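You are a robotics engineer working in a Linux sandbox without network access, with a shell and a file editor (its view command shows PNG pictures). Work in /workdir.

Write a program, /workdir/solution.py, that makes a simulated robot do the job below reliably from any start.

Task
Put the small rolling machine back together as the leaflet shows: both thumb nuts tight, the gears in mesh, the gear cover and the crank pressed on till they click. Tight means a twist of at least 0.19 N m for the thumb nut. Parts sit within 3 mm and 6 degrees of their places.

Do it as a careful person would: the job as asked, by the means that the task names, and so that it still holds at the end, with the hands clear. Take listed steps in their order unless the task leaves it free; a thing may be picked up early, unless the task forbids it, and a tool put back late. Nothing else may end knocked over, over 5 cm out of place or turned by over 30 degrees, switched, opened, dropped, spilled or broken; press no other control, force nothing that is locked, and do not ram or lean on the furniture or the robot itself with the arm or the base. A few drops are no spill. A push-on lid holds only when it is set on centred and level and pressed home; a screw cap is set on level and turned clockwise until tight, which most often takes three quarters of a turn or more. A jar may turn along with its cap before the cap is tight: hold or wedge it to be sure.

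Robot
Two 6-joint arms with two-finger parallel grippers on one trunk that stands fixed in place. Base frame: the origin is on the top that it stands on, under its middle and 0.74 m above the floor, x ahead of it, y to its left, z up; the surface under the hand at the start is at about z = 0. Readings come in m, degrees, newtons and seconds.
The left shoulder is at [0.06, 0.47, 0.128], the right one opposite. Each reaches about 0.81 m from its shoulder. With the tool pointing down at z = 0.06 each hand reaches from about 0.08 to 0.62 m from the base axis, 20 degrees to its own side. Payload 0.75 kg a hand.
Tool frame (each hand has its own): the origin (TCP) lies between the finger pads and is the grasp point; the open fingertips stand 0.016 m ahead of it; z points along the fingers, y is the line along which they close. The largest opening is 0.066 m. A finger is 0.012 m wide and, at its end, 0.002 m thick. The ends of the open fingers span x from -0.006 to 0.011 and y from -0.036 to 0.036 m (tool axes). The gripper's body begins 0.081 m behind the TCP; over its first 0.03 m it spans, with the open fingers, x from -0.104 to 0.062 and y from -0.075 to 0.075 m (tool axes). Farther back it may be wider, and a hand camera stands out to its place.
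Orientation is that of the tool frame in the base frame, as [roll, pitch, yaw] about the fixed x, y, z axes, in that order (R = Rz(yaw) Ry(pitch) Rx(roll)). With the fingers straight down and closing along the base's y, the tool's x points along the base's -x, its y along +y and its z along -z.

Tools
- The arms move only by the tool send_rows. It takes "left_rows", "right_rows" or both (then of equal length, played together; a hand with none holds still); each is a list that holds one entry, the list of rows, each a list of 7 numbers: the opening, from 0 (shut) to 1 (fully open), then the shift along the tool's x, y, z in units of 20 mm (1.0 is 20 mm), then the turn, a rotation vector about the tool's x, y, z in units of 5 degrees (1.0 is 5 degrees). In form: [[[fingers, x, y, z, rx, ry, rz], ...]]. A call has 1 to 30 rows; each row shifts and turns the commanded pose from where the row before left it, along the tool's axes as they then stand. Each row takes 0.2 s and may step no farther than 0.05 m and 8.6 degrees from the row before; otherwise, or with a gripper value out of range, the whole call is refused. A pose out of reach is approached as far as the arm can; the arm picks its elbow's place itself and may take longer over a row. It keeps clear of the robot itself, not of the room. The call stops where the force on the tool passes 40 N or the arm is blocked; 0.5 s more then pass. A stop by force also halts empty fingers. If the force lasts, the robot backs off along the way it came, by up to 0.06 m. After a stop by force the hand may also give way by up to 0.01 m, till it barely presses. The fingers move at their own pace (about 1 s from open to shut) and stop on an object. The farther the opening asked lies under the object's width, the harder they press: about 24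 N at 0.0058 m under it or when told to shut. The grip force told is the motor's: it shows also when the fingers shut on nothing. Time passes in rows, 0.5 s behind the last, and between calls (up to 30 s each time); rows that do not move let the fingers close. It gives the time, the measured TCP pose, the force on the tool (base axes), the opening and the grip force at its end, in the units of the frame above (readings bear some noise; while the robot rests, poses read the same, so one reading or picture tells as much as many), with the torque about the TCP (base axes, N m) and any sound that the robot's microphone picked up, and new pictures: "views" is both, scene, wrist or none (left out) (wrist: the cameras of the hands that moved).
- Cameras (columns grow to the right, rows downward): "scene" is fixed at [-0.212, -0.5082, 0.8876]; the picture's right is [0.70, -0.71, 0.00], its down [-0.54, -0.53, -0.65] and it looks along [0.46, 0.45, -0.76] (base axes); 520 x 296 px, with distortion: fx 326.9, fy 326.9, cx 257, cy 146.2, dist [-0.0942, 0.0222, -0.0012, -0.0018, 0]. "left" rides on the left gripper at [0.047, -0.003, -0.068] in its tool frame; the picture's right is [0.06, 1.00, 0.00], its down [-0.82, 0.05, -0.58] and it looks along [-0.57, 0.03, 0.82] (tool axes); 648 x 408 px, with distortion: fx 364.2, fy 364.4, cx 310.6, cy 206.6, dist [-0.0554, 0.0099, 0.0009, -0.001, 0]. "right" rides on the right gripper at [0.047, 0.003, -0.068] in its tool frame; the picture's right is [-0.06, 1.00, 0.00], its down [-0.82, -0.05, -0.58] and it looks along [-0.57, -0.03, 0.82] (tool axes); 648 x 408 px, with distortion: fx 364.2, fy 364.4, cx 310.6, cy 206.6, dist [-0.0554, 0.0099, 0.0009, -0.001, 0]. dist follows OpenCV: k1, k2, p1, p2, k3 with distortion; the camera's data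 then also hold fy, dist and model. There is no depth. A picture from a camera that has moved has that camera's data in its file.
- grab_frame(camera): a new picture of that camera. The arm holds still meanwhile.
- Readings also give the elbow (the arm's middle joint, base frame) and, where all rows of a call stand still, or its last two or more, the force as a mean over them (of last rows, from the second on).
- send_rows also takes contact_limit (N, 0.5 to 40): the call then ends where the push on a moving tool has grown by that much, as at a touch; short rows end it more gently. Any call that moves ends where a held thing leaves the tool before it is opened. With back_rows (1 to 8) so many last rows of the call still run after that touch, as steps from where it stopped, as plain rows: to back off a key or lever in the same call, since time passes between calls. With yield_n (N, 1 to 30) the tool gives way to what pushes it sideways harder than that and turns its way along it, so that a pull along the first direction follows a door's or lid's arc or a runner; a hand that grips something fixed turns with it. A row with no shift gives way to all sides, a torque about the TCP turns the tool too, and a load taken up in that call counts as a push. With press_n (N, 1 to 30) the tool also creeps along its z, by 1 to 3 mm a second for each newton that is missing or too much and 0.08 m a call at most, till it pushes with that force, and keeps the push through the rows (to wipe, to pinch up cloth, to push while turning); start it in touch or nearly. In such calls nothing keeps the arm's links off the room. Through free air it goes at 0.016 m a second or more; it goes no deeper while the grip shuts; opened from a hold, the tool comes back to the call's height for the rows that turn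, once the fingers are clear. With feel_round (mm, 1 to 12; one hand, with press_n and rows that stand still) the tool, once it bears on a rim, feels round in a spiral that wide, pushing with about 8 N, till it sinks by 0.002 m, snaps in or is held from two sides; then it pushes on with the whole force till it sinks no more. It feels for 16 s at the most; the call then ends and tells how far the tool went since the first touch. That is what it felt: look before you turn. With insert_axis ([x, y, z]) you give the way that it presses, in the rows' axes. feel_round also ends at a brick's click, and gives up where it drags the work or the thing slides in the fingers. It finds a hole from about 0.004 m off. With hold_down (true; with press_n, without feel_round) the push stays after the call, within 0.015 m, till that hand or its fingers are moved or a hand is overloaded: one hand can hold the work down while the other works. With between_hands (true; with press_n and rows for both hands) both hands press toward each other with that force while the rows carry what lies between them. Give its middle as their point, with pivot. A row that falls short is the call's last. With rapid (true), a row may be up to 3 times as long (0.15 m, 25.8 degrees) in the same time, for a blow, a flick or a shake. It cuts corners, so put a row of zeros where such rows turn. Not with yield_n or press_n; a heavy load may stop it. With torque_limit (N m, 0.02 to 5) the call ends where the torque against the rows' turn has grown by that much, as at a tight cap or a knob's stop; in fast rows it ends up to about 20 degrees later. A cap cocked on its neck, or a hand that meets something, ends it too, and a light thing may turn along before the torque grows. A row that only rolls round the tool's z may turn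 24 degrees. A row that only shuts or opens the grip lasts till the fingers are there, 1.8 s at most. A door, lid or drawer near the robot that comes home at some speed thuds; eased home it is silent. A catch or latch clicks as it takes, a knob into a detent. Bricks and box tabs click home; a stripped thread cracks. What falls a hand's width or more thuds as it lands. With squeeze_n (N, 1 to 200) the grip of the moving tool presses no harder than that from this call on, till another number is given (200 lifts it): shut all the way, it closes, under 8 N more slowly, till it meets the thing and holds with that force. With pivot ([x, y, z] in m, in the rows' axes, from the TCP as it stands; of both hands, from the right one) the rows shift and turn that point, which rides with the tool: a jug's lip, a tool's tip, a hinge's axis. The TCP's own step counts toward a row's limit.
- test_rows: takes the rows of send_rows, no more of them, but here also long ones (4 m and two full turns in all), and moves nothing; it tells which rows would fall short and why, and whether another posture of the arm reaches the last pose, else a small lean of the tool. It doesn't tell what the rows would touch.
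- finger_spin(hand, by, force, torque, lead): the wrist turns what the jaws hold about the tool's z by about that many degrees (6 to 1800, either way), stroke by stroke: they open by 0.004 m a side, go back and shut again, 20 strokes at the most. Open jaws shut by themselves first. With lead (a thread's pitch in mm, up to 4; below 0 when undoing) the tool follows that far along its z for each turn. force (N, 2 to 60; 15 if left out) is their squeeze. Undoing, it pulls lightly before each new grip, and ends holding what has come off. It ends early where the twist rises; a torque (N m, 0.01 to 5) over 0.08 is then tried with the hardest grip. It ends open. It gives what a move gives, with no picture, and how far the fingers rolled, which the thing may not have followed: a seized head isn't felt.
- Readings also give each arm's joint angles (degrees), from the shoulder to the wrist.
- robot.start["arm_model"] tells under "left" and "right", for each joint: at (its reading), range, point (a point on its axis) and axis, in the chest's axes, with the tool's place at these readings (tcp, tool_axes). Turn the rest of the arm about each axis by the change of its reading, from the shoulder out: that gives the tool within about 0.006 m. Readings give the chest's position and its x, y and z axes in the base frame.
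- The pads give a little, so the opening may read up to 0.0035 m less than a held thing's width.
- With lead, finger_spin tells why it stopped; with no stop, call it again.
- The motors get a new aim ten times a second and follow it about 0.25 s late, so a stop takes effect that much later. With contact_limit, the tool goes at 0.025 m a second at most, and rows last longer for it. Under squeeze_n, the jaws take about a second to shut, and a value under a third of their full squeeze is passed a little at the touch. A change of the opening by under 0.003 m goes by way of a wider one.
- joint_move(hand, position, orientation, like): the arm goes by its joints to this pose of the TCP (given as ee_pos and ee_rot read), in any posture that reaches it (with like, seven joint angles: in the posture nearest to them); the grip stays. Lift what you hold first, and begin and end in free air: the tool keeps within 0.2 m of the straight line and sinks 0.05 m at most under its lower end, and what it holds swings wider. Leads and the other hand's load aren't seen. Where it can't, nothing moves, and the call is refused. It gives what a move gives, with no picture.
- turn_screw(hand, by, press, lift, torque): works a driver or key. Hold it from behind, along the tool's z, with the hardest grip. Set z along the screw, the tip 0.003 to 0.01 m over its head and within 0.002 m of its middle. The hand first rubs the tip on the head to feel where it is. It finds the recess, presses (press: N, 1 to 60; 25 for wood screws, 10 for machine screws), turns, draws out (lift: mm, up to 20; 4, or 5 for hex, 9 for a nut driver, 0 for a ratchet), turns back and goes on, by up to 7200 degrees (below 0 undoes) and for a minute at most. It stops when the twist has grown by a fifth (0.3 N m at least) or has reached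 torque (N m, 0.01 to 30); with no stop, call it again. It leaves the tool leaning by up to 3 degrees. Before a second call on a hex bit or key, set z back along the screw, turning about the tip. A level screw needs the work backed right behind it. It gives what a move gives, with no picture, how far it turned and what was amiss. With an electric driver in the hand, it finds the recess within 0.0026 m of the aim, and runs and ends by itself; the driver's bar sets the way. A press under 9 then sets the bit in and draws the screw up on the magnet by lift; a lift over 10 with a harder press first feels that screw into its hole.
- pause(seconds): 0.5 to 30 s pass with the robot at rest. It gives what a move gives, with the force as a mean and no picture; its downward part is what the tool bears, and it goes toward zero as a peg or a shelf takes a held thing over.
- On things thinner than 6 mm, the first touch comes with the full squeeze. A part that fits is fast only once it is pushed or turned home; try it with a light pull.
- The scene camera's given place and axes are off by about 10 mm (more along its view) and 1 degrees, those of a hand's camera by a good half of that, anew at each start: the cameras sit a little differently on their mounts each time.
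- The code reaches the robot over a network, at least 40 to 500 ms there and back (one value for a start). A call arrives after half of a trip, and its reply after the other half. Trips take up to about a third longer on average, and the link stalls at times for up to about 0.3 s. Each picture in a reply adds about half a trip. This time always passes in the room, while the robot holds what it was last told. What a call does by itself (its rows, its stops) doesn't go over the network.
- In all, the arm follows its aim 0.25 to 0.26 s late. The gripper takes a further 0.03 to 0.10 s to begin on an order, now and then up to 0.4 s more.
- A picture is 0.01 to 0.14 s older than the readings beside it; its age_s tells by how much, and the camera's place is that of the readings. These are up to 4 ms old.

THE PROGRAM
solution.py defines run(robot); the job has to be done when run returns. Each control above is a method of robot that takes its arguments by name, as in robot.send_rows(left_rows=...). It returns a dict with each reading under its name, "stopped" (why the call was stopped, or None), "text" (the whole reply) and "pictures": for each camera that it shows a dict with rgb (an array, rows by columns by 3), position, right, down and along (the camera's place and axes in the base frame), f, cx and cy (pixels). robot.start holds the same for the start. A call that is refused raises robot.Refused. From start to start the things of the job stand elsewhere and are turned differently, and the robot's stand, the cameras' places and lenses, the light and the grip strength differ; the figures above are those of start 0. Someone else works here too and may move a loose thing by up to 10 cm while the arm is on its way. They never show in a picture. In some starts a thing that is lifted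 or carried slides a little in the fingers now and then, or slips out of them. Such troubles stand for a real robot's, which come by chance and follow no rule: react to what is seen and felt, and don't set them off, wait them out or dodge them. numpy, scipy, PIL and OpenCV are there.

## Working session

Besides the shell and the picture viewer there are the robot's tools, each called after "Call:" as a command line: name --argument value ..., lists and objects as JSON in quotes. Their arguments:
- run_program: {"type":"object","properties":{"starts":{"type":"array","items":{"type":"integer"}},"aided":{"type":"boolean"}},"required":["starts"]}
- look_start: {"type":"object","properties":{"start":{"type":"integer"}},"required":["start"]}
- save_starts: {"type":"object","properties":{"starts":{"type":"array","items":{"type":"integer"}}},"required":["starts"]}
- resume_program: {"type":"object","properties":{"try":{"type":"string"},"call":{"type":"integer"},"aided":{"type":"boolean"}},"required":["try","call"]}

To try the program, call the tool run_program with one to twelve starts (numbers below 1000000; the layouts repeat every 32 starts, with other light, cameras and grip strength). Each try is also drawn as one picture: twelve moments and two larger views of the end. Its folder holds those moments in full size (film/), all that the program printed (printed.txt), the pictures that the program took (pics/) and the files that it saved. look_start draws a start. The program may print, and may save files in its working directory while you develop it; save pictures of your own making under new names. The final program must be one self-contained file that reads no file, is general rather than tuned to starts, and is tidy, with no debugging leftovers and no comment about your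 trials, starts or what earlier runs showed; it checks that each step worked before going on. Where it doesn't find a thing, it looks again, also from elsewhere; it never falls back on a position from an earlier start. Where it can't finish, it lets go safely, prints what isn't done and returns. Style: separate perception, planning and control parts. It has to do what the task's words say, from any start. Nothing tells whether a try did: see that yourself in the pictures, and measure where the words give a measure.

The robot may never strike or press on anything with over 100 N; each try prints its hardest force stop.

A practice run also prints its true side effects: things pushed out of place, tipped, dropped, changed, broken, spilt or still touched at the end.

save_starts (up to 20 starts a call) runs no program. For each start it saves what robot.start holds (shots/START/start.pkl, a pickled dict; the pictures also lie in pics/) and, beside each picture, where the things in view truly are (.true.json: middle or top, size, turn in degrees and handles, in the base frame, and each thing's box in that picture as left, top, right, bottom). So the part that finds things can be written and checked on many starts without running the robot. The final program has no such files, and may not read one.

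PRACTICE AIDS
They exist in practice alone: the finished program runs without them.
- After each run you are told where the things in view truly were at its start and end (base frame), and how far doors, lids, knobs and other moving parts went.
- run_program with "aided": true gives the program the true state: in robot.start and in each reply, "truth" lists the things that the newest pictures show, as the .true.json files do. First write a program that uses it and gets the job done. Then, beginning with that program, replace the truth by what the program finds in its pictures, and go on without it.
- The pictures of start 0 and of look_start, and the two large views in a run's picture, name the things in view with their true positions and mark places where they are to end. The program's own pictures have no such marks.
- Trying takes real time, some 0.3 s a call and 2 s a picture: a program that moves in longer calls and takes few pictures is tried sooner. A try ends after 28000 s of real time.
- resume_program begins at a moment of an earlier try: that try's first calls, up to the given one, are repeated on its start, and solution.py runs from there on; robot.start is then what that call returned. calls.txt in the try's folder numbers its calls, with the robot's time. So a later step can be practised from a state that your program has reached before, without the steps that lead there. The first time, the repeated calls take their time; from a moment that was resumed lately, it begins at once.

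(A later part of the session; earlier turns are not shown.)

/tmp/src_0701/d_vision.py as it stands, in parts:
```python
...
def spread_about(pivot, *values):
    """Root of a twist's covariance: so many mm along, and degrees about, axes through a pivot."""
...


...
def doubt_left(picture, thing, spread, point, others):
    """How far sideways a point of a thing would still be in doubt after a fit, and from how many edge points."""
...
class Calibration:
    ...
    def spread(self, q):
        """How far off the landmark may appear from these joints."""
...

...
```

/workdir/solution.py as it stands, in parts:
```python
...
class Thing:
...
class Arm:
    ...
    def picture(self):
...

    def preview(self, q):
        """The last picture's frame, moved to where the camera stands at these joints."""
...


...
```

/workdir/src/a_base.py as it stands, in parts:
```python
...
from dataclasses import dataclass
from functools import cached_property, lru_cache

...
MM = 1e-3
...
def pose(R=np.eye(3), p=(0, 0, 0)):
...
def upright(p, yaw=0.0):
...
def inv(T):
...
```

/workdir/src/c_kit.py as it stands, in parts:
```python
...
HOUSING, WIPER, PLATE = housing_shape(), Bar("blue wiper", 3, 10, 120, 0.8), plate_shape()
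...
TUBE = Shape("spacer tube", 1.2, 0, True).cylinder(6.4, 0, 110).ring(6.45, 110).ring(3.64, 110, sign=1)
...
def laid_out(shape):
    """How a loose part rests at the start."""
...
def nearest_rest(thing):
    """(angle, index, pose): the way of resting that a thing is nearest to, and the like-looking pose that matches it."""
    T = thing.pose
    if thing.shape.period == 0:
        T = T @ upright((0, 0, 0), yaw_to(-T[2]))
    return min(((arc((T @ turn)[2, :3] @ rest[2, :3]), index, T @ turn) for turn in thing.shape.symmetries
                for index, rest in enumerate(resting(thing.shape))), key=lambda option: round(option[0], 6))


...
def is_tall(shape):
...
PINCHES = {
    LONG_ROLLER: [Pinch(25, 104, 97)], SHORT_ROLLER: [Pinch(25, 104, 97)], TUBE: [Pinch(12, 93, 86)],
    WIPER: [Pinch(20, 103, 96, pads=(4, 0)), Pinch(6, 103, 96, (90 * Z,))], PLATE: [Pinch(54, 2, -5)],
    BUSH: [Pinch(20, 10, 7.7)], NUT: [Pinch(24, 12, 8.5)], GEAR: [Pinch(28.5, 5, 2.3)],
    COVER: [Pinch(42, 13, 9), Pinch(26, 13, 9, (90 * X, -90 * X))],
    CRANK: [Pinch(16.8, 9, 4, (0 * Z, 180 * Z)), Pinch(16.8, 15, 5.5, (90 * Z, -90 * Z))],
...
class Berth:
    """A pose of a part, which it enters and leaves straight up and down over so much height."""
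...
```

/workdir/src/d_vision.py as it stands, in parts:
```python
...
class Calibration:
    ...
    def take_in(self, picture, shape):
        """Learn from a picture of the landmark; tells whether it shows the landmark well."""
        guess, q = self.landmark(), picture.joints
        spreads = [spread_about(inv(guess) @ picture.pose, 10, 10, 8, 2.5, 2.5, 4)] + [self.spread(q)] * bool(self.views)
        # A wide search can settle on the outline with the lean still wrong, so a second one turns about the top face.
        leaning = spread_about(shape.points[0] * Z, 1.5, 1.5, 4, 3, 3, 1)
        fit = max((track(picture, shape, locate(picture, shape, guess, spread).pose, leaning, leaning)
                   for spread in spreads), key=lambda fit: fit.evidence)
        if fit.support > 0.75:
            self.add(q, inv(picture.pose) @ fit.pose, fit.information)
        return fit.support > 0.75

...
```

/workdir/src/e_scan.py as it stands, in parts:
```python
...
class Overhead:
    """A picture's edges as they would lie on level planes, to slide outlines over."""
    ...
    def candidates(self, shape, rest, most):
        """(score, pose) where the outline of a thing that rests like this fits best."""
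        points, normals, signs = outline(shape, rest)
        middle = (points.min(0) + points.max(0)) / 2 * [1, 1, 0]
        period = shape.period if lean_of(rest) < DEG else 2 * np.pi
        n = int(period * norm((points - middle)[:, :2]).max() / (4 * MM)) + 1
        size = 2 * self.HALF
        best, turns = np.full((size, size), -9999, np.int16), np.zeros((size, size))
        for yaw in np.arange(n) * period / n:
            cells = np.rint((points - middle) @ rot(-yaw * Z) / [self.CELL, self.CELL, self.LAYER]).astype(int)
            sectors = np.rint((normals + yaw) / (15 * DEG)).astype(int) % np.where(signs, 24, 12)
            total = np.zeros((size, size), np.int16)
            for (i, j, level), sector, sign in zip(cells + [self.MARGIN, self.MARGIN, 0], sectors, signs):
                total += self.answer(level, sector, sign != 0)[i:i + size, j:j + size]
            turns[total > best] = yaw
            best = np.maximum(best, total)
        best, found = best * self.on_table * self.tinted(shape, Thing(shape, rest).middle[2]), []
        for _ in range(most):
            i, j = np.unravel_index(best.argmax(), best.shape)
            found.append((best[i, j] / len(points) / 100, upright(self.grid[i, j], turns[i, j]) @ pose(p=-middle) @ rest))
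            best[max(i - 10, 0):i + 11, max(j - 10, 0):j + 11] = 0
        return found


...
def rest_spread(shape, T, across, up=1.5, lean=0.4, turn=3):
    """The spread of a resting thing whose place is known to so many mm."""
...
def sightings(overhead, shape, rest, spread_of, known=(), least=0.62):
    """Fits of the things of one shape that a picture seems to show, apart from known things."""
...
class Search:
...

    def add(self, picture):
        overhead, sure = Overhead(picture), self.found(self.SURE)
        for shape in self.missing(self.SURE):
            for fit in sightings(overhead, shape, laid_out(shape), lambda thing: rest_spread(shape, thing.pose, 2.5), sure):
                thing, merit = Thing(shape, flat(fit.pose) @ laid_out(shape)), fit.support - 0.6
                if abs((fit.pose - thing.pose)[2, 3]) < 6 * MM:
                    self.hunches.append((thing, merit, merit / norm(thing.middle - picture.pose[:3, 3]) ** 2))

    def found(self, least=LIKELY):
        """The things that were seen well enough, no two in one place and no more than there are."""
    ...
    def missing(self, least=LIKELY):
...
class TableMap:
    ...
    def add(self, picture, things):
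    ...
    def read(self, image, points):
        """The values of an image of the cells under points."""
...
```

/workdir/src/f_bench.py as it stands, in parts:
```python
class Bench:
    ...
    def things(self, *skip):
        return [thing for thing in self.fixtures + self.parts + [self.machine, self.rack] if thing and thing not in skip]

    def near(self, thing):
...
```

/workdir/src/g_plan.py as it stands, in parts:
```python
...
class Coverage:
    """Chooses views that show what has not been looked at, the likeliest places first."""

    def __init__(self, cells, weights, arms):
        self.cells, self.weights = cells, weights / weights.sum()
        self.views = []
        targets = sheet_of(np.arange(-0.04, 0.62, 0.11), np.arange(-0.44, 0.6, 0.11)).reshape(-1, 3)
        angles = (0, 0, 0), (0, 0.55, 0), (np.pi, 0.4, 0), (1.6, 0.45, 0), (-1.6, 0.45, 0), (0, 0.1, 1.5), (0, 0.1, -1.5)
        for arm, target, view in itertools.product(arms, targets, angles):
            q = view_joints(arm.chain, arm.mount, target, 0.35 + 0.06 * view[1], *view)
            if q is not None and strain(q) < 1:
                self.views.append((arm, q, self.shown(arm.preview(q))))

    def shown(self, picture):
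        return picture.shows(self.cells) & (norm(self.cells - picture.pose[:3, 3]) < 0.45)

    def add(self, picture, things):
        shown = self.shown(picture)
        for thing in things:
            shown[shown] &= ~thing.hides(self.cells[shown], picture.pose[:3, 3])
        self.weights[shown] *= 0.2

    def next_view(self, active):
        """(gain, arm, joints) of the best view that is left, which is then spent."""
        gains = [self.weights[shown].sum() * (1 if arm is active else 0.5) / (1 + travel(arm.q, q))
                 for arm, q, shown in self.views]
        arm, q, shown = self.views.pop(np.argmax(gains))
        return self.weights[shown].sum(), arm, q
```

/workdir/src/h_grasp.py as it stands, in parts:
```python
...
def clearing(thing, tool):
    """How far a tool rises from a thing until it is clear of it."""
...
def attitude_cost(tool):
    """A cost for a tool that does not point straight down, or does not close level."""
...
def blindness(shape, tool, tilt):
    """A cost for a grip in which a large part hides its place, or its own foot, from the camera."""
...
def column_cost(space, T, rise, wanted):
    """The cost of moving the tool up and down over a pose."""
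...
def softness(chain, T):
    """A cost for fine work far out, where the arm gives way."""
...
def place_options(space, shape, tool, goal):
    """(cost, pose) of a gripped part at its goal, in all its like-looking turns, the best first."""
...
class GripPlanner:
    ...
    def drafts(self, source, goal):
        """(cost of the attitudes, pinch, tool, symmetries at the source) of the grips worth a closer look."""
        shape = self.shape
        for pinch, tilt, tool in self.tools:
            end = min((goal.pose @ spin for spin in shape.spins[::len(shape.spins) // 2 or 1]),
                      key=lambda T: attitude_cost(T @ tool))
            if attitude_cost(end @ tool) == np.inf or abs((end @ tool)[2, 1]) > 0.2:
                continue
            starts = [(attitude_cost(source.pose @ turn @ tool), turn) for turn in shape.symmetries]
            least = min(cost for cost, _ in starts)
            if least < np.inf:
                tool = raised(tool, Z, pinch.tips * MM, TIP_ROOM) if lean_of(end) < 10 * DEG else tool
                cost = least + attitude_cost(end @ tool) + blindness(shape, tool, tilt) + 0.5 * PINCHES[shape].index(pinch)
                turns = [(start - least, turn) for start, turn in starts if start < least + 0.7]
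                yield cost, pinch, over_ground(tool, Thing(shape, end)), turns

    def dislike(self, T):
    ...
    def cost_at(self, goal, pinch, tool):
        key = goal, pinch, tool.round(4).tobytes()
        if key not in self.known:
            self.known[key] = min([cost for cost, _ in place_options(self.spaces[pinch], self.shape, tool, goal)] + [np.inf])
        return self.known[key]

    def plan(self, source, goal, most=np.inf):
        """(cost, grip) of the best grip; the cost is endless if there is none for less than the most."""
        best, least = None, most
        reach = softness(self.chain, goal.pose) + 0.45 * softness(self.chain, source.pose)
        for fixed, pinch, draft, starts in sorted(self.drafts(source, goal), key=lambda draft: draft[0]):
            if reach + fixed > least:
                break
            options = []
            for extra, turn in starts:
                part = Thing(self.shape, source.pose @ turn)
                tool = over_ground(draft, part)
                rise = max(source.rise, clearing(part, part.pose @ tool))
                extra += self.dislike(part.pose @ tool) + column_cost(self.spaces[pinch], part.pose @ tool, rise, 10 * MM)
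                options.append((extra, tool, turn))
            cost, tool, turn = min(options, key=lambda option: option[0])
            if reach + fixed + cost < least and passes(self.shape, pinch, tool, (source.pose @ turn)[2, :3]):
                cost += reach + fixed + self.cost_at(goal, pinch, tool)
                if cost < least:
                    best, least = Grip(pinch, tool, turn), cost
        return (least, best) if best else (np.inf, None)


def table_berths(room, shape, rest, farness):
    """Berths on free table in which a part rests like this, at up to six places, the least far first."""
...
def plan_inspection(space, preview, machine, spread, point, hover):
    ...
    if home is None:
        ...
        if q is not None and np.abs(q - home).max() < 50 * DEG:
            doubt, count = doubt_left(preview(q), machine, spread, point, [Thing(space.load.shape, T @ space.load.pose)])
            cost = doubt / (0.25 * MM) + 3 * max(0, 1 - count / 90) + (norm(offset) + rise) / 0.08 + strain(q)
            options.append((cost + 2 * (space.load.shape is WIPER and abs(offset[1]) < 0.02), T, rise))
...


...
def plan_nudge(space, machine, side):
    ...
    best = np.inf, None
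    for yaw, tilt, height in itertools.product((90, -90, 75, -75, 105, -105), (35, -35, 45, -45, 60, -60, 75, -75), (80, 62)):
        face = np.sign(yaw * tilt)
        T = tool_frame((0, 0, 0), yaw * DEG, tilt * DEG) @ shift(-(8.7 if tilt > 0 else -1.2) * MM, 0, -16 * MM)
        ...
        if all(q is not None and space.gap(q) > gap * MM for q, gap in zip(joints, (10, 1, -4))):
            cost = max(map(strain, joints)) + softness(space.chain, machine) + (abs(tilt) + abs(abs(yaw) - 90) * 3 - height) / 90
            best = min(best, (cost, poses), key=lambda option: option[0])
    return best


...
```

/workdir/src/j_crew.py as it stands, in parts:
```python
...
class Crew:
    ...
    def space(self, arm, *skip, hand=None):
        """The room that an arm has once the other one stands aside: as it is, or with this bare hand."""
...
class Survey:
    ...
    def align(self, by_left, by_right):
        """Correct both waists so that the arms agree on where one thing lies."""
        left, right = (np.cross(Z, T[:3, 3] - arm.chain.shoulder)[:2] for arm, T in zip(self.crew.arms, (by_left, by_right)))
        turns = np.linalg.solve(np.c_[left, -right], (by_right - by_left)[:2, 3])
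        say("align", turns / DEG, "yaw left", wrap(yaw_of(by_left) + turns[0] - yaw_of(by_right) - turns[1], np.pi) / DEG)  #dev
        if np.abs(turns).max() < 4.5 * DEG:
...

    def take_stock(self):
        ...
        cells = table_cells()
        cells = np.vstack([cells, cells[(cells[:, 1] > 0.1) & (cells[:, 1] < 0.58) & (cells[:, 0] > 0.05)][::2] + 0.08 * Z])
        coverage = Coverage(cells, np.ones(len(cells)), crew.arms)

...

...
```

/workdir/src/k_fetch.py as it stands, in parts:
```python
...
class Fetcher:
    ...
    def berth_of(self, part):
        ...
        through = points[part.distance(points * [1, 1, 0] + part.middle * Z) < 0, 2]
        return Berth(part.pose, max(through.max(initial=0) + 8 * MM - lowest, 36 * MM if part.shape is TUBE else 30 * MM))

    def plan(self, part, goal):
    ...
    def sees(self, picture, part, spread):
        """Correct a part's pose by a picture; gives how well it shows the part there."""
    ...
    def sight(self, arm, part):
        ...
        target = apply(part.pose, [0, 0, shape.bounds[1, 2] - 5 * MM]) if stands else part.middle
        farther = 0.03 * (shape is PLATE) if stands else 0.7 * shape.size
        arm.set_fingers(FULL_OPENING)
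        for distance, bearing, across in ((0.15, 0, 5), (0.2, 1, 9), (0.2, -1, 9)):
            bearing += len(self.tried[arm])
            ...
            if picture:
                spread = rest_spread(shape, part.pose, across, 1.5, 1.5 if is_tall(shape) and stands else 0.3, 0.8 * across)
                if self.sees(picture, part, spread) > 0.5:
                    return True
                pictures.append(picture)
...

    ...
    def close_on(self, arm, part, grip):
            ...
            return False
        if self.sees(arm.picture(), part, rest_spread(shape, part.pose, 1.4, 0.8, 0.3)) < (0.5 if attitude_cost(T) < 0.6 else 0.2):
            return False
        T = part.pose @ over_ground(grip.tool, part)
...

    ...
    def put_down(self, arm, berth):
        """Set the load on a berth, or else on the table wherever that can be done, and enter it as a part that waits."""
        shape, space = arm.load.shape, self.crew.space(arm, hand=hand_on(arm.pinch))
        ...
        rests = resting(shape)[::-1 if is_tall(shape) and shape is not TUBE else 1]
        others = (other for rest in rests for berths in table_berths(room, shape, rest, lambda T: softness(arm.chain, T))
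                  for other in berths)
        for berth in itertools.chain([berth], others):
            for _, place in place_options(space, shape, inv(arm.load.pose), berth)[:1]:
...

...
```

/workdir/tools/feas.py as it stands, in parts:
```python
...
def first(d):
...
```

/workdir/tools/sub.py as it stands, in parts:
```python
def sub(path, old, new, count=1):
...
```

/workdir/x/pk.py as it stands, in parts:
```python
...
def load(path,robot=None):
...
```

```bash
cd /workdir; cat > /tmp/ed.py <<'EOF'
exec(open('tools/sub.py').read())
sub('c_kit.py','''"""(angle, index, pose): the way of resting that a thing is nearest to, and the like-looking pose that matches it."""''',
 '''"""(angle, index, pose): the way of resting nearest to a thing's, and the like-looking pose that matches it."""''')
sub('d_vision.py','''        spreads = [spread_about(inv(guess) @ picture.pose, 10, 10, 8, 2.5, 2.5, 4)] + [self.spread(q)] * bool(self.views)
''','''        spreads = [spread_about(inv(guess) @ picture.pose, 10, 10, 8, 2.5, 2.5, 4)]
        if self.views:
            spreads.append(self.spread(q))
''')
sub('e_scan.py','''            found.append((best[i, j] / len(points) / 100, upright(self.grid[i, j], turns[i, j]) @ pose(p=-middle) @ rest))
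''','''            T = upright(self.grid[i, j], turns[i, j]) @ pose(p=-middle) @ rest
            found.append((best[i, j] / len(points) / 100, T))
''')
sub('e_scan.py','''    def add(self, picture):
        overhead, sure = Overhead(picture), self.found(self.SURE)
        for shape in self.missing(self.SURE):
            for fit in sightings(overhead, shape, laid_out(shape), lambda thing: rest_spread(shape, thing.pose, 2.5), sure):
''','''    def add(self, picture):
        def spread_of(thing):
            return rest_spread(thing.shape, thing.pose, 2.5)

        overhead, sure = Overhead(picture), self.found(self.SURE)
        for shape in self.missing(self.SURE):
            for fit in sightings(overhead, shape, laid_out(shape), spread_of, sure):
''')
sub('f_bench.py','''        return [thing for thing in self.fixtures + self.parts + [self.machine, self.rack] if thing and thing not in skip]
''','''        everything = self.fixtures + self.parts + [self.machine, self.rack]
        return [thing for thing in everything if thing and thing not in skip]
''')
sub('g_plan.py','''        angles = (0, 0, 0), (0, 0.55, 0), (np.pi, 0.4, 0), (1.6, 0.45, 0), (-1.6, 0.45, 0), (0, 0.1, 1.5), (0, 0.1, -1.5)
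        for arm, target, view in itertools.product(arms, targets, angles):
''','''        for arm, target, view in itertools.product(arms, targets, self.ANGLES):
''')
sub('g_plan.py','''the likeliest places first."""

''','''the likeliest places first."""

    ANGLES = (0, 0, 0), (0, 0.55, 0), (np.pi, 0.4, 0), (1.6, 0.45, 0), (-1.6, 0.45, 0), (0, 0.1, 1.5), (0, 0.1, -1.5)

''')
sub('h_grasp.py','''                cost = least + attitude_cost(end @ tool) + blindness(shape, tool, tilt) + 0.5 * PINCHES[shape].index(pinch)
''','''                cost = least + attitude_cost(end @ tool) + blindness(shape, tool, tilt)
                cost += 0.5 * PINCHES[shape].index(pinch)
''')
sub('h_grasp.py','''            self.known[key] = min([cost for cost, _ in place_options(self.spaces[pinch], self.shape, tool, goal)] + [np.inf])
''','''            options = place_options(self.spaces[pinch], self.shape, tool, goal)
            self.known[key] = options[0][0] if options else np.inf
''')
sub('h_grasp.py','''                rise = max(source.rise, clearing(part, part.pose @ tool))
                extra += self.dislike(part.pose @ tool) + column_cost(self.spaces[pinch], part.pose @ tool, rise, 10 * MM)
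''','''                T = part.pose @ tool
                rise = max(source.rise, clearing(part, T))
                extra += self.dislike(T) + column_cost(self.spaces[pinch], T, rise, 10 * MM)
''')
sub('h_grasp.py','''            doubt, count = doubt_left(preview(q), machine, spread, point, [Thing(space.load.shape, T @ space.load.pose)])
''','''            load = Thing(space.load.shape, T @ space.load.pose)
            doubt, count = doubt_left(preview(q), machine, spread, point, [load])
''')
sub('h_grasp.py','''    for yaw, tilt, height in itertools.product((90, -90, 75, -75, 105, -105), (35, -35, 45, -45, 60, -60, 75, -75), (80, 62)):
''','''    yaws, tilts = (90, -90, 75, -75, 105, -105), (35, -35, 45, -45, 60, -60, 75, -75)
    for yaw, tilt, height in itertools.product(yaws, tilts, (80, 62)):
''')
sub('h_grasp.py','''            cost = max(map(strain, joints)) + softness(space.chain, machine) + (abs(tilt) + abs(abs(yaw) - 90) * 3 - height) / 90
''','''            awkward = (abs(tilt) + abs(abs(yaw) - 90) * 3 - height) / 90
            cost = max(map(strain, joints)) + softness(space.chain, machine) + awkward
''')
sub('j_crew.py','''        left, right = (np.cross(Z, T[:3, 3] - arm.chain.shoulder)[:2] for arm, T in zip(self.crew.arms, (by_left, by_right)))
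''','''        left, right = (np.cross(Z, T[:3, 3] - arm.chain.shoulder)[:2]
                       for arm, T in zip(self.crew.arms, (by_left, by_right)))
''')
sub('j_crew.py','''        cells = np.vstack([cells, cells[(cells[:, 1] > 0.1) & (cells[:, 1] < 0.58) & (cells[:, 0] > 0.05)][::2] + 0.08 * Z])
''','''        left_side = cells[(cells[:, 1] > 0.1) & (cells[:, 1] < 0.58) & (cells[:, 0] > 0.05)]
        cells = np.vstack([cells, left_side[::2] + 0.08 * Z])
''')
sub('k_fetch.py','''        return Berth(part.pose, max(through.max(initial=0) + 8 * MM - lowest, 36 * MM if part.shape is TUBE else 30 * MM))
''','''        least = (36 if part.shape is TUBE else 30) * MM
        return Berth(part.pose, max(through.max(initial=0) + 8 * MM - lowest, least))
''')
sub('k_fetch.py','''        farther = 0.03 * (shape is PLATE) if stands else 0.7 * shape.size
''','''        farther = 0.03 * (shape is PLATE) if stands else 0.7 * shape.size
        lean = 1.5 if is_tall(shape) and stands else 0.3
''')
sub('k_fetch.py','''                spread = rest_spread(shape, part.pose, across, 1.5, 1.5 if is_tall(shape) and stands else 0.3, 0.8 * across)
                if self.sees(picture, part, spread) > 0.5:
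''','''                if self.sees(picture, part, rest_spread(shape, part.pose, across, 1.5, lean, 0.8 * across)) > 0.5:
''')
sub('k_fetch.py','''        if self.sees(arm.picture(), part, rest_spread(shape, part.pose, 1.4, 0.8, 0.3)) < (0.5 if attitude_cost(T) < 0.6 else 0.2):
''','''        wanted = 0.5 if attitude_cost(T) < 0.6 else 0.2
        if self.sees(arm.picture(), part, rest_spread(shape, part.pose, 1.4, 0.8, 0.3)) < wanted:
''')
sub('k_fetch.py','''"""Set the load on a berth, or else on the table wherever that can be done, and enter it as a part that waits."""''',
 '''"""Set the load on a berth, or else on the table wherever that can be done, and enter it there."""''')
sub('k_fetch.py','''        others = (other for rest in rests for berths in table_berths(room, shape, rest, lambda T: softness(arm.chain, T))
                  for other in berths)
''','''        farness = partial(softness, arm.chain)
        others = (other for rest in rests for berths in table_berths(room, shape, rest, farness) for other in berths)
''')
sub('a_base.py','import cached_property, lru_cache','import cached_property, lru_cache, partial')
EOF
python /tmp/ed.py; python tools/build.py; python tools/lint.py | grep -v "unused local" | cut -c1-200; cp solution.py /tmp/final_0850.py; sed -i 's/^PLAN=.*/PLAN=(range(7,15),2,2);STOP=15/' x/drop.py; python tools/build.py pk dev drop; cp -r src /tmp/src_0850
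```

```text
3096 lines
unused globals ['run']
3096 lines; over 120: []
3264 lines
```

Call:
run_program --starts '[34,66,38,39,41,47,49,51]' --aided true

```text
start 34: the program ran to its end; ended at 2037 s after 1073 calls; force stops 0; side effects: none; picture: runs/056_start34/film.png
truly, at the start (base frame, m): end housing middle [0.201, 0.124, 0.078], turned -76.0 degrees; long roller middle [0.244, 0.393, 0.093], turned -101.0 degrees; short roller middle [0.232, 0.334, 0.085], turned -101.0 degrees; side plate middle [0.295, -0.035, 0.015], turned -64.0 degrees; blue wiper middle [0.175, 0.406, 0.066], turned -101.0 degrees; spacer tube middle [0.221, 0.275, 0.075], turned -101.0 degrees; nylon bush middle [0.112, 0.203, 0.007], turned 27.0 degrees; blue wiper middle [0.164, 0.348, 0.066], turned -101.0 degrees; spacer tube middle [0.152, 0.289, 0.075], turned -101.0 degrees; nylon bush middle [0.361, 0.118, 0.007], turned 30.0 degrees; brass gear middle [0.295, 0.089, 0.005], turned 68.0 degrees; thumb nut middle [0.447, -0.123, 0.009], turned 163.0 degrees; thumb nut middle [0.304, -0.206, 0.009], turned -78.0 degrees; gear cover middle [0.093, -0.082, 0.013], turned -85.0 degrees; crank middle [0.217, 0.501, 0.018], turned -154.0 degrees; extruder leaflet middle [0.514, -0.65, 0.133], turned -90.0 degrees
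truly, at the end (base frame, m): end housing middle [0.2, 0.126, 0.078], turned -76.0 degrees; long roller middle [0.203, 0.112, 0.099], turned -165.0 degrees; short roller middle [0.197, 0.139, 0.091], turned -151.0 degrees; side plate middle [0.2, 0.126, 0.139], turned -76.0 degrees; blue wiper middle [0.192, 0.157, 0.074], turned -76.0 degrees; spacer tube middle [0.213, 0.073, 0.081], turned -101.0 degrees; blue wiper middle [0.207, 0.095, 0.074], turned -76.0 degrees; spacer tube middle [0.187, 0.179, 0.081], turned 43.0 degrees; thumb nut middle [0.187, 0.178, 0.15], turned 141.0 degrees; thumb nut middle [0.213, 0.073, 0.15], turned -77.0 degrees; gear cover middle [0.2, 0.126, 0.155], turned -76.0 degrees; crank middle [0.21, 0.08, 0.187], turned -78.0 degrees; knurled head middle [0.23, -0.43, 0.011], turned -90.0 degrees; teal end cap middle [0.22, -0.365, 0.008], turned 90.0 degrees; pine parts block middle [0.197, 0.342, 0.02], turned -101.0 degrees; extruder leaflet middle [0.514, -0.65, 0.133], turned -90.0 degrees

start 66: the program ran to its end; ended at 2021 s after 1031 calls; force stops 0; side effects: none; picture: runs/056_start66/film.png
truly, at the start (base frame, m): end housing middle [0.201, 0.124, 0.078], turned -76.0 degrees; long roller middle [0.244, 0.393, 0.093], turned -101.0 degrees; short roller middle [0.232, 0.334, 0.085], turned -101.0 degrees; side plate middle [0.295, -0.035, 0.015], turned -64.0 degrees; blue wiper middle [0.175, 0.406, 0.066], turned -101.0 degrees; spacer tube middle [0.221, 0.275, 0.075], turned -101.0 degrees; brass gear middle [0.252, -0.314, 0.005], turned 121.0 degrees; blue wiper middle [0.164, 0.348, 0.066], turned -101.0 degrees; spacer tube middle [0.152, 0.289, 0.075], turned -101.0 degrees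; nylon bush middle [0.361, 0.118, 0.007], turned 30.0 degrees; brass gear middle [0.295, 0.089, 0.005], turned 68.0 degrees; thumb nut middle [0.447, -0.123, 0.009], turned 163.0 degrees; thumb nut middle [0.304, -0.206, 0.009], turned -78.0 degrees; gear cover middle [0.093, -0.082, 0.013], turned -85.0 degrees; crank middle [0.217, 0.501, 0.018], turned -154.0 degrees; clear barrel middle [0.24, -0.51, 0.056], turned -90.0 degrees
truly, at the end (base frame, m): end housing middle [0.202, 0.13, 0.078], turned -75.0 degrees; long roller middle [0.206, 0.117, 0.099], turned -150.0 degrees; short roller middle [0.199, 0.143, 0.091], turned -149.0 degrees; side plate middle [0.202, 0.13, 0.139], turned -75.0 degrees; blue wiper middle [0.193, 0.161, 0.074], turned -75.0 degrees; spacer tube middle [0.216, 0.078, 0.081], turned -125.0 degrees; blue wiper middle [0.21, 0.099, 0.074], turned -75.0 degrees; spacer tube middle [0.188, 0.182, 0.081], turned 59.0 degrees; thumb nut middle [0.216, 0.078, 0.15], turned 108.0 degrees; thumb nut middle [0.188, 0.182, 0.15], turned -176.0 degrees; gear cover middle [0.202, 0.13, 0.155], turned -75.0 degrees; crank middle [0.214, 0.085, 0.187], turned -75.0 degrees; clear barrel middle [0.24, -0.51, 0.056], turned -90.0 degrees; pine parts block middle [0.197, 0.341, 0.02], turned -101.0 degrees; brass die middle [0.14, -0.52, 0.006], turned -90.0 degrees; extruder leaflet middle [0.514, -0.65, 0.133], turned -90.0 degrees

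start 38: the program ran to its end; ended at 1769 s after 913 calls; force stops 0; side effects: none; picture: runs/056_start38/film.png
truly, at the start (base frame, m): end housing middle [0.295, 0.129, 0.078], turned 84.0 degrees; long roller middle [0.366, 0.406, 0.093], turned -82.0 degrees; short roller middle [0.374, 0.346, 0.085], turned -82.0 degrees; side plate middle [0.382, -0.12, 0.015], turned -88.0 degrees; blue wiper middle [0.296, 0.396, 0.066], turned -82.0 degrees; spacer tube middle [0.383, 0.287, 0.075], turned -82.0 degrees; nylon bush middle [0.369, 0.044, 0.007], turned 142.0 degrees; brass gear middle [0.375, 0.1, 0.005], turned -143.0 degrees; blue wiper middle [0.305, 0.336, 0.066], turned -82.0 degrees; spacer tube middle [0.314, 0.277, 0.075], turned -82.0 degrees; nylon bush middle [0.176, 0.27, 0.007], turned 29.0 degrees; brass gear middle [0.178, 0.059, 0.005], turned -123.0 degrees; thumb nut middle [0.188, -0.043, 0.009], turned -150.0 degrees; thumb nut middle [0.167, -0.247, 0.009], turned 73.0 degrees; gear cover middle [0.258, -0.199, 0.013], turned 160.0 degrees; crank middle [0.109, 0.196, 0.018], turned 102.0 degrees
truly, at the end (base frame, m): end housing middle [0.294, 0.132, 0.078], turned 84.0 degrees; long roller middle [0.295, 0.146, 0.099], turned -127.0 degrees; short roller middle [0.293, 0.119, 0.091], turned -156.0 degrees; side plate middle [0.294, 0.133, 0.139], turned 84.0 degrees; blue wiper middle [0.297, 0.164, 0.074], turned 84.0 degrees; spacer tube middle [0.3, 0.186, 0.081], turned -140.0 degrees; blue wiper middle [0.291, 0.1, 0.074], turned -96.0 degrees; spacer tube middle [0.289, 0.079, 0.081], turned -139.0 degrees; thumb nut middle [0.3, 0.186, 0.15], turned -165.0 degrees; thumb nut middle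 [0.289, 0.078, 0.15], turned -18.0 degrees; gear cover middle [0.294, 0.133, 0.155], turned -96.0 degrees; crank middle [0.299, 0.179, 0.187], turned 84.0 degrees; clear barrel middle [0.29, -0.51, 0.056], turned -90.0 degrees; knurled head middle [0.28, -0.43, 0.011], turned -90.0 degrees; pine parts block middle [0.338, 0.343, 0.02], turned -82.0 degrees; teal end cap middle [0.27, -0.365, 0.008], turned 90.0 degrees

start 39: the program ran to its end; ended at 1964 s after 981 calls; force stops 0; side effects: none; picture: runs/056_start39/film.png
truly, at the start (base frame, m): end housing middle [0.282, 0.131, 0.078], turned -104.0 degrees; long roller middle [0.286, 0.366, 0.093], turned -119.0 degrees; short roller middle [0.257, 0.314, 0.085], turned -119.0 degrees; side plate middle [0.269, -0.068, 0.015], turned -104.0 degrees; blue wiper middle [0.225, 0.4, 0.066], turned -119.0 degrees; spacer tube middle [0.227, 0.261, 0.075], turned -119.0 degrees; nylon bush middle [0.39, 0.153, 0.007], turned -5.0 degrees; brass gear middle [0.16, 0.151, 0.005], turned -144.0 degrees; blue wiper middle [0.196, 0.348, 0.066], turned -119.0 degrees; spacer tube middle [0.166, 0.296, 0.075], turned -119.0 degrees; nylon bush middle [0.247, 0.031, 0.007], turned -13.0 degrees; brass gear middle [0.066, 0.145, 0.005], turned 7.0 degrees; thumb nut middle [0.199, 0.085, 0.009], turned -14.0 degrees; thumb nut middle [0.234, -0.237, 0.009], turned 95.0 degrees; gear cover middle [0.114, -0.244, 0.013], turned 95.0 degrees; crank middle [0.424, 0.352, 0.018], turned -32.0 degrees
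truly, at the end (base frame, m): end housing middle [0.279, 0.132, 0.078], turned -106.0 degrees; long roller middle [0.275, 0.119, 0.099], turned 179.0 degrees; short roller middle [0.282, 0.145, 0.091], turned 177.0 degrees; side plate middle [0.279, 0.132, 0.139], turned -106.0 degrees; blue wiper middle [0.288, 0.163, 0.074], turned -105.0 degrees; spacer tube middle [0.264, 0.08, 0.081], turned -168.0 degrees; blue wiper middle [0.27, 0.101, 0.074], turned 74.0 degrees; spacer tube middle [0.294, 0.184, 0.081], turned -17.0 degrees; thumb nut middle [0.264, 0.08, 0.15], turned -17.0 degrees; thumb nut middle [0.294, 0.184, 0.15], turned 80.0 degrees; gear cover middle [0.279, 0.132, 0.155], turned -106.0 degrees; crank middle [0.266, 0.087, 0.187], turned -106.0 degrees; clear barrel middle [0.29, -0.51, 0.056], turned -90.0 degrees; knurled head middle [0.28, -0.43, 0.011], turned -90.0 degrees; teal end cap middle [0.27, -0.365, 0.008], turned 90.0 degrees; pine parts block middle [0.224, 0.333, 0.02], turned -120.0 degrees

start 41: the program ran to its end; ended at 2040 s after 979 calls; force stops 0; side effects: none; picture: runs/056_start41/film.png
truly, at the start (base frame, m): end housing middle [0.088, 0.144, 0.078], turned -91.0 degrees; long roller middle [0.297, 0.351, 0.093], turned -99.0 degrees; short roller middle [0.288, 0.292, 0.085], turned -99.0 degrees; side plate middle [0.363, -0.108, 0.015], turned -102.0 degrees; blue wiper middle [0.228, 0.362, 0.066], turned -99.0 degrees; spacer tube middle [0.279, 0.233, 0.075], turned -99.0 degrees; nylon bush middle [0.14, 0.009, 0.007], turned 46.0 degrees; brass gear middle [0.081, -0.087, 0.005], turned -137.0 degrees; blue wiper middle [0.219, 0.302, 0.066], turned -99.0 degrees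; spacer tube middle [0.21, 0.243, 0.075], turned -99.0 degrees; nylon bush middle [0.294, 0.139, 0.007], turned 48.0 degrees; brass gear middle [0.396, 0.175, 0.005], turned 95.0 degrees; thumb nut middle [0.335, 0.065, 0.009], turned 97.0 degrees; thumb nut middle [0.211, 0.168, 0.009], turned 163.0 degrees; gear cover middle [0.225, -0.238, 0.013], turned 95.0 degrees; crank middle [0.357, 0.282, 0.018], turned 88.0 degrees
truly, at the end (base frame, m): end housing middle [0.087, 0.144, 0.078], turned -92.0 degrees; long roller middle [0.087, 0.13, 0.099], turned -156.0 degrees; short roller middle [0.088, 0.157, 0.091], turned -135.0 degrees; side plate middle [0.087, 0.144, 0.139], turned -92.0 degrees; blue wiper middle [0.086, 0.112, 0.074], turned 88.0 degrees; spacer tube middle [0.085, 0.09, 0.081], turned -133.0 degrees; blue wiper middle [0.088, 0.176, 0.074], turned 88.0 degrees; spacer tube middle [0.089, 0.198, 0.081], turned -120.0 degrees; thumb nut middle [0.089, 0.198, 0.15], turned 27.0 degrees; thumb nut middle [0.085, 0.09, 0.15], turned -88.0 degrees; gear cover middle [0.087, 0.143, 0.155], turned -92.0 degrees; crank middle [0.086, 0.097, 0.187], turned -92.0 degrees; clear barrel middle [0.29, -0.51, 0.056], turned -90.0 degrees; knurled head middle [0.28, -0.43, 0.011], turned -90.0 degrees; teal end cap middle [0.27, -0.365, 0.008], turned 90.0 degrees; white piston middle [0.19, -0.39, 0.008], turned -90.0 degrees

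start 47: the program ran to its end; ended at 2488 s after 905 calls; force stops 0; side effects: none; picture: runs/056_start47/film.png
truly, at the start (base frame, m): end housing middle [0.111, 0.175, 0.078], turned -152.0 degrees; long roller middle [0.381, 0.298, 0.093], turned -87.0 degrees; short roller middle [0.384, 0.238, 0.085], turned -87.0 degrees; side plate middle [0.302, -0.094, 0.015], turned -85.0 degrees; blue wiper middle [0.311, 0.295, 0.066], turned -87.0 degrees; spacer tube middle [0.387, 0.178, 0.075], turned -87.0 degrees; nylon bush middle [0.285, 0.099, 0.007], turned -2.0 degrees; brass gear middle [0.125, -0.1, 0.005], turned 8.0 degrees; blue wiper middle [0.314, 0.235, 0.066], turned -87.0 degrees; spacer tube middle [0.317, 0.175, 0.075], turned -87.0 degrees; nylon bush middle [0.058, -0.103, 0.007], turned 118.0 degrees; brass gear middle [0.385, 0.021, 0.005], turned -26.0 degrees; thumb nut middle [0.086, -0.206, 0.009], turned -40.0 degrees; thumb nut middle [0.22, 0.143, 0.009], turned 79.0 degrees; gear cover middle [0.294, -0.287, 0.013], turned -17.0 degrees; crank middle [0.238, 0.386, 0.018], turned 40.0 degrees
truly, at the end (base frame, m): end housing middle [0.111, 0.174, 0.078], turned -152.0 degrees; long roller middle [0.1, 0.169, 0.099], turned 162.0 degrees; short roller middle [0.122, 0.181, 0.091], turned 133.0 degrees; side plate middle [0.111, 0.174, 0.139], turned -152.0 degrees; blue wiper middle [0.083, 0.159, 0.074], turned -152.0 degrees; spacer tube middle [0.063, 0.149, 0.081], turned 164.0 degrees; nylon bush middle [0.1, 0.169, 0.143], turned -79.0 degrees; brass gear middle [0.125, -0.1, 0.005], turned 8.0 degrees; blue wiper middle [0.141, 0.191, 0.074], turned 28.0 degrees; spacer tube middle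 [0.158, 0.2, 0.081], turned 176.0 degrees; brass gear middle [0.385, 0.021, 0.005], turned -26.0 degrees; thumb nut middle [0.086, -0.206, 0.009], turned -40.0 degrees; thumb nut middle [0.22, 0.143, 0.009], turned 79.0 degrees; gear cover middle [0.294, -0.287, 0.013], turned -17.0 degrees; crank middle [0.238, 0.386, 0.018], turned 40.0 degrees; clear barrel middle [0.29, -0.51, 0.056], turned -90.0 degrees

start 49: the program ran to its end; ended at 1928 s after 929 calls; force stops 0; side effects: none; picture: runs/056_start49/film.png
truly, at the start (base frame, m): end housing middle [0.25, 0.141, 0.078], turned -95.0 degrees; long roller middle [0.36, 0.412, 0.093], turned -99.0 degrees; short roller middle [0.351, 0.353, 0.085], turned -99.0 degrees; side plate middle [0.344, -0.045, 0.015], turned -96.0 degrees; blue wiper middle [0.291, 0.422, 0.066], turned -99.0 degrees; spacer tube middle [0.342, 0.293, 0.075], turned -99.0 degrees; nylon bush middle [0.355, 0.114, 0.007], turned 180.0 degrees; brass gear middle [0.43, 0.116, 0.005], turned -71.0 degrees; blue wiper middle [0.282, 0.363, 0.066], turned -99.0 degrees; spacer tube middle [0.273, 0.304, 0.075], turned -99.0 degrees; nylon bush middle [0.377, 0.184, 0.007], turned 162.0 degrees; brass gear middle [0.34, -0.15, 0.005], turned 96.0 degrees; thumb nut middle [0.212, -0.076, 0.009], turned 35.0 degrees; gear cover middle [0.091, -0.154, 0.013], turned 176.0 degrees; crank middle [0.132, 0.122, 0.018], turned -87.0 degrees; clear barrel middle [0.29, -0.46, 0.056], turned -90.0 degrees
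truly, at the end (base frame, m): end housing middle [0.252, 0.145, 0.078], turned -95.0 degrees; long roller middle [0.25, 0.132, 0.099], turned -141.0 degrees; short roller middle [0.253, 0.158, 0.091], turned -171.0 degrees; side plate middle [0.252, 0.145, 0.139], turned -95.0 degrees; blue wiper middle [0.249, 0.113, 0.074], turned -95.0 degrees; spacer tube middle [0.257, 0.199, 0.081], turned -157.0 degrees; blue wiper middle [0.255, 0.177, 0.074], turned -95.0 degrees; spacer tube middle [0.247, 0.092, 0.081], turned -157.0 degrees; thumb nut middle [0.247, 0.091, 0.15], turned 47.0 degrees; thumb nut middle [0.257, 0.199, 0.15], turned 35.0 degrees; gear cover middle [0.252, 0.145, 0.155], turned 85.0 degrees; crank middle [0.247, 0.099, 0.187], turned -95.0 degrees; clear barrel middle [0.29, -0.46, 0.056], turned -90.0 degrees; knurled head middle [0.28, -0.38, 0.011], turned -90.0 degrees; pine parts block middle [0.313, 0.358, 0.02], turned -99.0 degrees; teal end cap middle [0.27, -0.315, 0.008], turned 90.0 degrees

start 51: the program ran to its end; ended at 1917 s after 1060 calls; force stops 0; side effects: none; picture: runs/056_start51/film.png
truly, at the start (base frame, m): end housing middle [0.399, 0.272, 0.078], turned 95.0 degrees; long roller middle [0.276, 0.414, 0.093], turned -109.0 degrees; short roller middle [0.256, 0.357, 0.085], turned -109.0 degrees; side plate middle [0.398, 0.005, 0.015], turned -84.0 degrees; blue wiper middle [0.208, 0.432, 0.066], turned -109.0 degrees; spacer tube middle [0.236, 0.3, 0.075], turned -109.0 degrees; nylon bush middle [0.367, 0.137, 0.007], turned 28.0 degrees; blue wiper middle [0.19, 0.38, 0.066], turned -109.0 degrees; spacer tube middle [0.17, 0.323, 0.075], turned -109.0 degrees; nylon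 bush middle [0.186, 0.109, 0.007], turned -76.0 degrees; brass gear middle [0.14, 0.089, 0.005], turned -113.0 degrees; thumb nut middle [0.117, -0.123, 0.009], turned -152.0 degrees; thumb nut middle [0.182, 0.215, 0.009], turned 96.0 degrees; gear cover middle [0.253, -0.003, 0.013], turned 52.0 degrees; crank middle [0.278, 0.15, 0.018], turned -105.0 degrees; clear barrel middle [0.29, -0.46, 0.056], turned -90.0 degrees
truly, at the end (base frame, m): end housing middle [0.393, 0.272, 0.078], turned 92.0 degrees; long roller middle [0.393, 0.285, 0.099], turned -151.0 degrees; short roller middle [0.393, 0.259, 0.091], turned -151.0 degrees; side plate middle [0.393, 0.271, 0.139], turned -89.0 degrees; blue wiper middle [0.394, 0.24, 0.074], turned 92.0 degrees; spacer tube middle [0.391, 0.325, 0.081], turned -131.0 degrees; blue wiper middle [0.392, 0.304, 0.074], turned -88.0 degrees; spacer tube middle [0.394, 0.217, 0.081], turned -137.0 degrees; thumb nut middle [0.394, 0.218, 0.15], turned -176.0 degrees; thumb nut middle [0.391, 0.326, 0.15], turned 28.0 degrees; gear cover middle [0.393, 0.271, 0.155], turned 92.0 degrees; crank middle [0.392, 0.318, 0.187], turned 91.0 degrees; clear barrel middle [0.29, -0.46, 0.056], turned -90.0 degrees; knurled head middle [0.28, -0.38, 0.011], turned -90.0 degrees; pine parts block middle [0.221, 0.37, 0.02], turned -109.0 degrees; teal end cap middle [0.27, -0.315, 0.008], turned 90.0 degrees
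```

```bash
cd /workdir; python tools/sm.py 056
```

```text
056_start34 |0 L6 |1 L12 |2 L33 p26:3 chk(0.98,-2.5) chk(0.91,2.0) |3 L-12 p26:7 chk(0.98,-2.6) chk(0.99,-2.9) |4 L6 p156:2 |5 L18 |6 L p156:4,140:10 |7 L12 #thud@449 FORCED@450 DROPPED@450 ex0.94 FOUND@463 L12 |8 L-48 put90 L36 |9 R-9 chk(0.82,-1.9) s10 <anew>@680 s2 |10 R put0 L6 chk(0.84,-3.2) s10 <anew>@849 s2 |11 L6 |12 R9 put0 L-15 |13 L |14 L9 #thud@1012 FORCED@1013 DROPPED@1013 ex0.70 FOUND@1026 L42 chk(0.74,2.0) |15 => done 1073 clock 2037 wall 1770 cpu 271 MB 406
056_start38 |0 L |1 L chk(0.65,1.6) |2 L11 |3 L6 p26:2 |4 L |5 L |6 R put0 L6 p140:2 |7 L12 |8 L12 |9 L chk(0.80,-1.9) s13 |10 R-18 #thud@582 DROPPED@582 ex0.91 FOUND@595 L s11 <anew>@725 s2 |11 L |12 L-27 |13 R5 FORCED@827 DROPPED@827 ex0.98 FOUND@840 L |14 L |15 => done 913 clock 1769 wall 1448 cpu 142 MB 403
056_start39 |0 L p26:3 chk(0.70,-1.6) |1 L4 |2 L21 chk(0.81,2.1) |3 L-6 p26:2 chk(0.93,2.9) <nudge>@222x2 |4 L p156:2 |5 L18 |6 L p156:2,140:4 |7 L27 |8 MISSING@431 ex0.93 FOUND@441 L15 |9 L18 chk(0.90,-1.9) s12 <anew>@610 s2 |10 R6 FORCED@645 DROPPED@645 ex0.90 FOUND@658 L chk(0.76,-2.4) s12 |11 L |12 L-6 |13 R5 put0 L6 |14 L #thud@929 FORCED@930 DROPPED@930 ex0.83 FOUND@945 L36 chk(0.76,1.6) |15 => done 981 clock 1964 wall 1619 cpu 201 MB 423
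056_start41 |0 L |1 L-3 |2 L18 p26:2 chk(0.92,-2.9) |3 L-12 chk(0.93,-2.3) |4 L |5 L |6 R put0 L p140:4 chk(0.99,2.1) |7 MISSING@362 ex0.95 FOUND@372 L12 #thud@390 FORCED@391 DROPPED@391 ex0.94 FOUND@404 L12 |8 L12 |9 L chk(0.93,-1.8) s19 <anew>@633 s2 |10 L chk(0.78,-2.9) s12 |11 L |12 L |13 R9 FORCED@865 DROPPED@865 ex0.97 FOUND@878 L-1 |14 L chk(0.75,1.9) L2 chk(0.76,1.8) |15 => done 979 clock 2040 wall 1713 cpu 223 MB 387
056_start47 |0 L |1 L |2 L12 p26:2 |3 L6 <nudge>@210x2 chk(0.99,-1.6) |4 L |5 L |6 L-9 |7 L12 p142:2 chk(0.00,0.0) |8 MISSING@407 ex0.30 ex0.31 ex0.36 ex0.34 ex0.16 ex0.33 ex0.31 ex0.00 ex0.33 ex0.29 ex0.00 ex0.52 ex0.00 ex0.30 ex0.37 ex0.21 ex0.31 ex0.34 ex0.31 ex0.45 <SB the nylon bush is lost look_for<find_again>@584 ex0.30 ex0.35 ex0.30 ex0.34 ex0.33 ex0.35 ex0.31 ex0.30 ex0.34 ex0.00 ex0.51 ex0.34 ex0.32 ex0.39 ex0.32 ex0.33 ex0.31 ex0.49 ex0.48 <SB the nylon bush is lost look_for<find_again>@748 ex0.34 ex0.32 ex0.37 ex0.33 ex0.00 ex0.31 ex0.35 ex0.33 ex0.19 ex0.33 ex0.31 ex0.35 ex0.33 ex0.30 ex0.00 ex0.00 ex0.39 <SB the nylon bush is lost look_for<find_again>@904 => failed at 8 Trouble('the nylon bush is lost') @ look_for:2294 < find_again:2668 < fetch:2468 < set_in:3043 < seat:3027 < do:3016 < do:3246 < assemble:2998 < run:2993 < run:3255 905 clock 2488 wall 2136 cpu 753 MB 433
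056_start49 |0 L |1 L |2 L12 <nudge>@171x2 |3 L-6 |4 L |5 L |6 L-6 |7 L12 FORCED@345 DROPPED@345 ex0.96 FOUND@358 L12 |8 L12 |9 L p156:2 s11 <anew>@550 s2 |10 MISSING@585 ex0.88 FOUND@596 L1 chk(0.85,-2.2) s10 <anew>@713 s2 |11 L FORCED@747 DROPPED@747 ex0.95 FOUND@760 L |12 R9 put0 L-15 |13 R12 put0 L14 |14 L |15 => done 929 clock 1928 wall 1517 cpu 166 MB 415
056_start51 |0 L |1 L |2 L12 p26:2 |3 L p26:2 chk(0.68,-1.9) <nudge>@227x2 |4 L1 |5 L7 |6 L p140:5 |7 L12 p142:13 |8 L12 p142:3 |9 L1 chk(0.81,-2.1) s11 <anew>@667 s2 |10 L-6 #thud@706 FORCED@707 DROPPED@707 ex0.88 FOUND@721 L s12 <anew>@854 s2 |11 L |12 R put0 L6 |13 L #thud@976 FORCED@977 DROPPED@977 ex1.00 FOUND@990 L |14 L |15 chk(0.58,-0.1) => done 1060 clock 1917 wall 1633 cpu 153 MB 424
056_start66 |0 L6 |1 L12 |2 L33 chk(0.96,-3.1) chk(0.97,2.2) |3 L-12 chk(0.97,-3.0) |4 L6 |5 L15 |6 L p140:5 |7 L12 p142:15 |8 L12 |9 R-9 #thud@505 FORCED@506 DROPPED@506 ex0.76 FOUND@523 R-9 chk(0.71,-1.5) s13 |10 R36 put0 L6 chk(0.83,-2.7) s12 |11 L6 |12 R6 put0 L-18 |13 L #thud@911 FORCED@912 DROPPED@912 ex1.00 FOUND@925 <shoved>@940 <there is no free way for the right arm go<go>@951x3 R-54 |14 L6 chk(0.68,2.7) |15 => done 1031 clock 2021 wall 1943 cpu 408 MB 418
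```

```bash
cd /workdir; awk '$1>=385 && $1<=450' runs/056_start47/log.txt | cut -c1-190 | head -50; python - <<'EOF'
import pickle,numpy as np
S=pickle.load(open('/workdir/runs/056_start47/shots.pkl','rb'))
last=None
for s in S:
    b=sorted(tuple(np.round(t['centre'],3))+tuple(np.round(t.get('foot_top_z',[0,0]),3)) for t in s['truth'] if 'bush' in t['name'] and 'centre' in t)
    b=[x for x in b if x[2]<0.1]
    if b and b!=last: print(s['i'],s['n'],s['side'],np.array(b).tolist());last=b
EOF
```

```text
385    on [  0.42   1.05 136.04   0.23  -0.07  -0.23] [ 0.8 -0.4  1.5]
386    seat 3 [  0.43   1.09 135.84   0.33  -0.06  -0.25] [-0.1  2.1  7.3]
392    trk 79 see_machine machine7 0.8 361 [ 0.  -0.4  0.3 -0.  -0.   0.1]
392 CHECK nylon bush 0.00 [0. 0. 0. 0. 0. 0.] 0
394    trk 80 see_machine machine7 0.68 391 [-0.6 -1.  -0.  -0.5 -0.1 -0. ]
394 CHECK nylon bush 0.98 [-0.03 -0.59 -0.16  0.01  0.49  0.  ] 42
394 STATE step 8 nylon bush clock 729 wall 555 cpu 65
394 plans nylon bush ['2.2', 'inf']
397    loc 81 sees nylon bush 0.95 97 [ 0.4 -0.8 -1.2  0.2 -0.1  0. ]
400    loc 82 sees nylon bush 0.09 95 [-0.4 -0.9 -0.   0.  -0.   0. ]
400 plans nylon bush ['2.6', 'inf']
403    loc 83 sees nylon bush 0.09 98 [-2.  -2.8  0.  -0.   0.  -0. ]
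405    loc 84 sees nylon bush 0.09 98 [-5.2  7.3 -0.  -0.  -0.   0. ]
407    loc 85 sees nylon bush 0.09 98 [-3.9 -5.   0.  -0.  -0.   0. ]
407 MISSING nylon bush
418 EXAMINED nylon bush 3 0.30 [  85.46 -174.55   31.87    2.55   -0.44    0.08] [  85.39 -194.57    7.09    3.73   83.41   -4.11]
420 sweep right 0.733
426 EXAMINED nylon bush 3 0.31 [  83.09 -205.08   57.42    6.24   -0.8     0.06] [  73.93 -202.72   19.54    5.11   91.08   -5.16]
428 sweep right 0.280
430 sweep right 0.148
432 sweep right 0.121
438 EXAMINED nylon bush 3 0.36 [  85.52 -199.2    20.09  -19.4    -6.86    0.66] [  81.15 -203.38   24.04   10.7    80.55  -12.08]
445 EXAMINED nylon bush 3 0.34 [204.14 134.75  27.45 -21.61  79.22  29.52] [ 220.78  148.79   22.71  106.65   29.74 -112.07]
0 5 left [[0.058, -0.103, 0.007, 0.0, 0.014], [0.285, 0.099, 0.007, 0.0, 0.014]]
76 361 left [[0.058, -0.103, 0.007, 0.0, 0.014], [0.284, 0.101, 0.034, 0.027, 0.041]]
77 363 left [[0.058, -0.103, 0.007, 0.0, 0.014]]
82 400 left [[0.026, -0.026, 0.007, 0.0, 0.014]]
```

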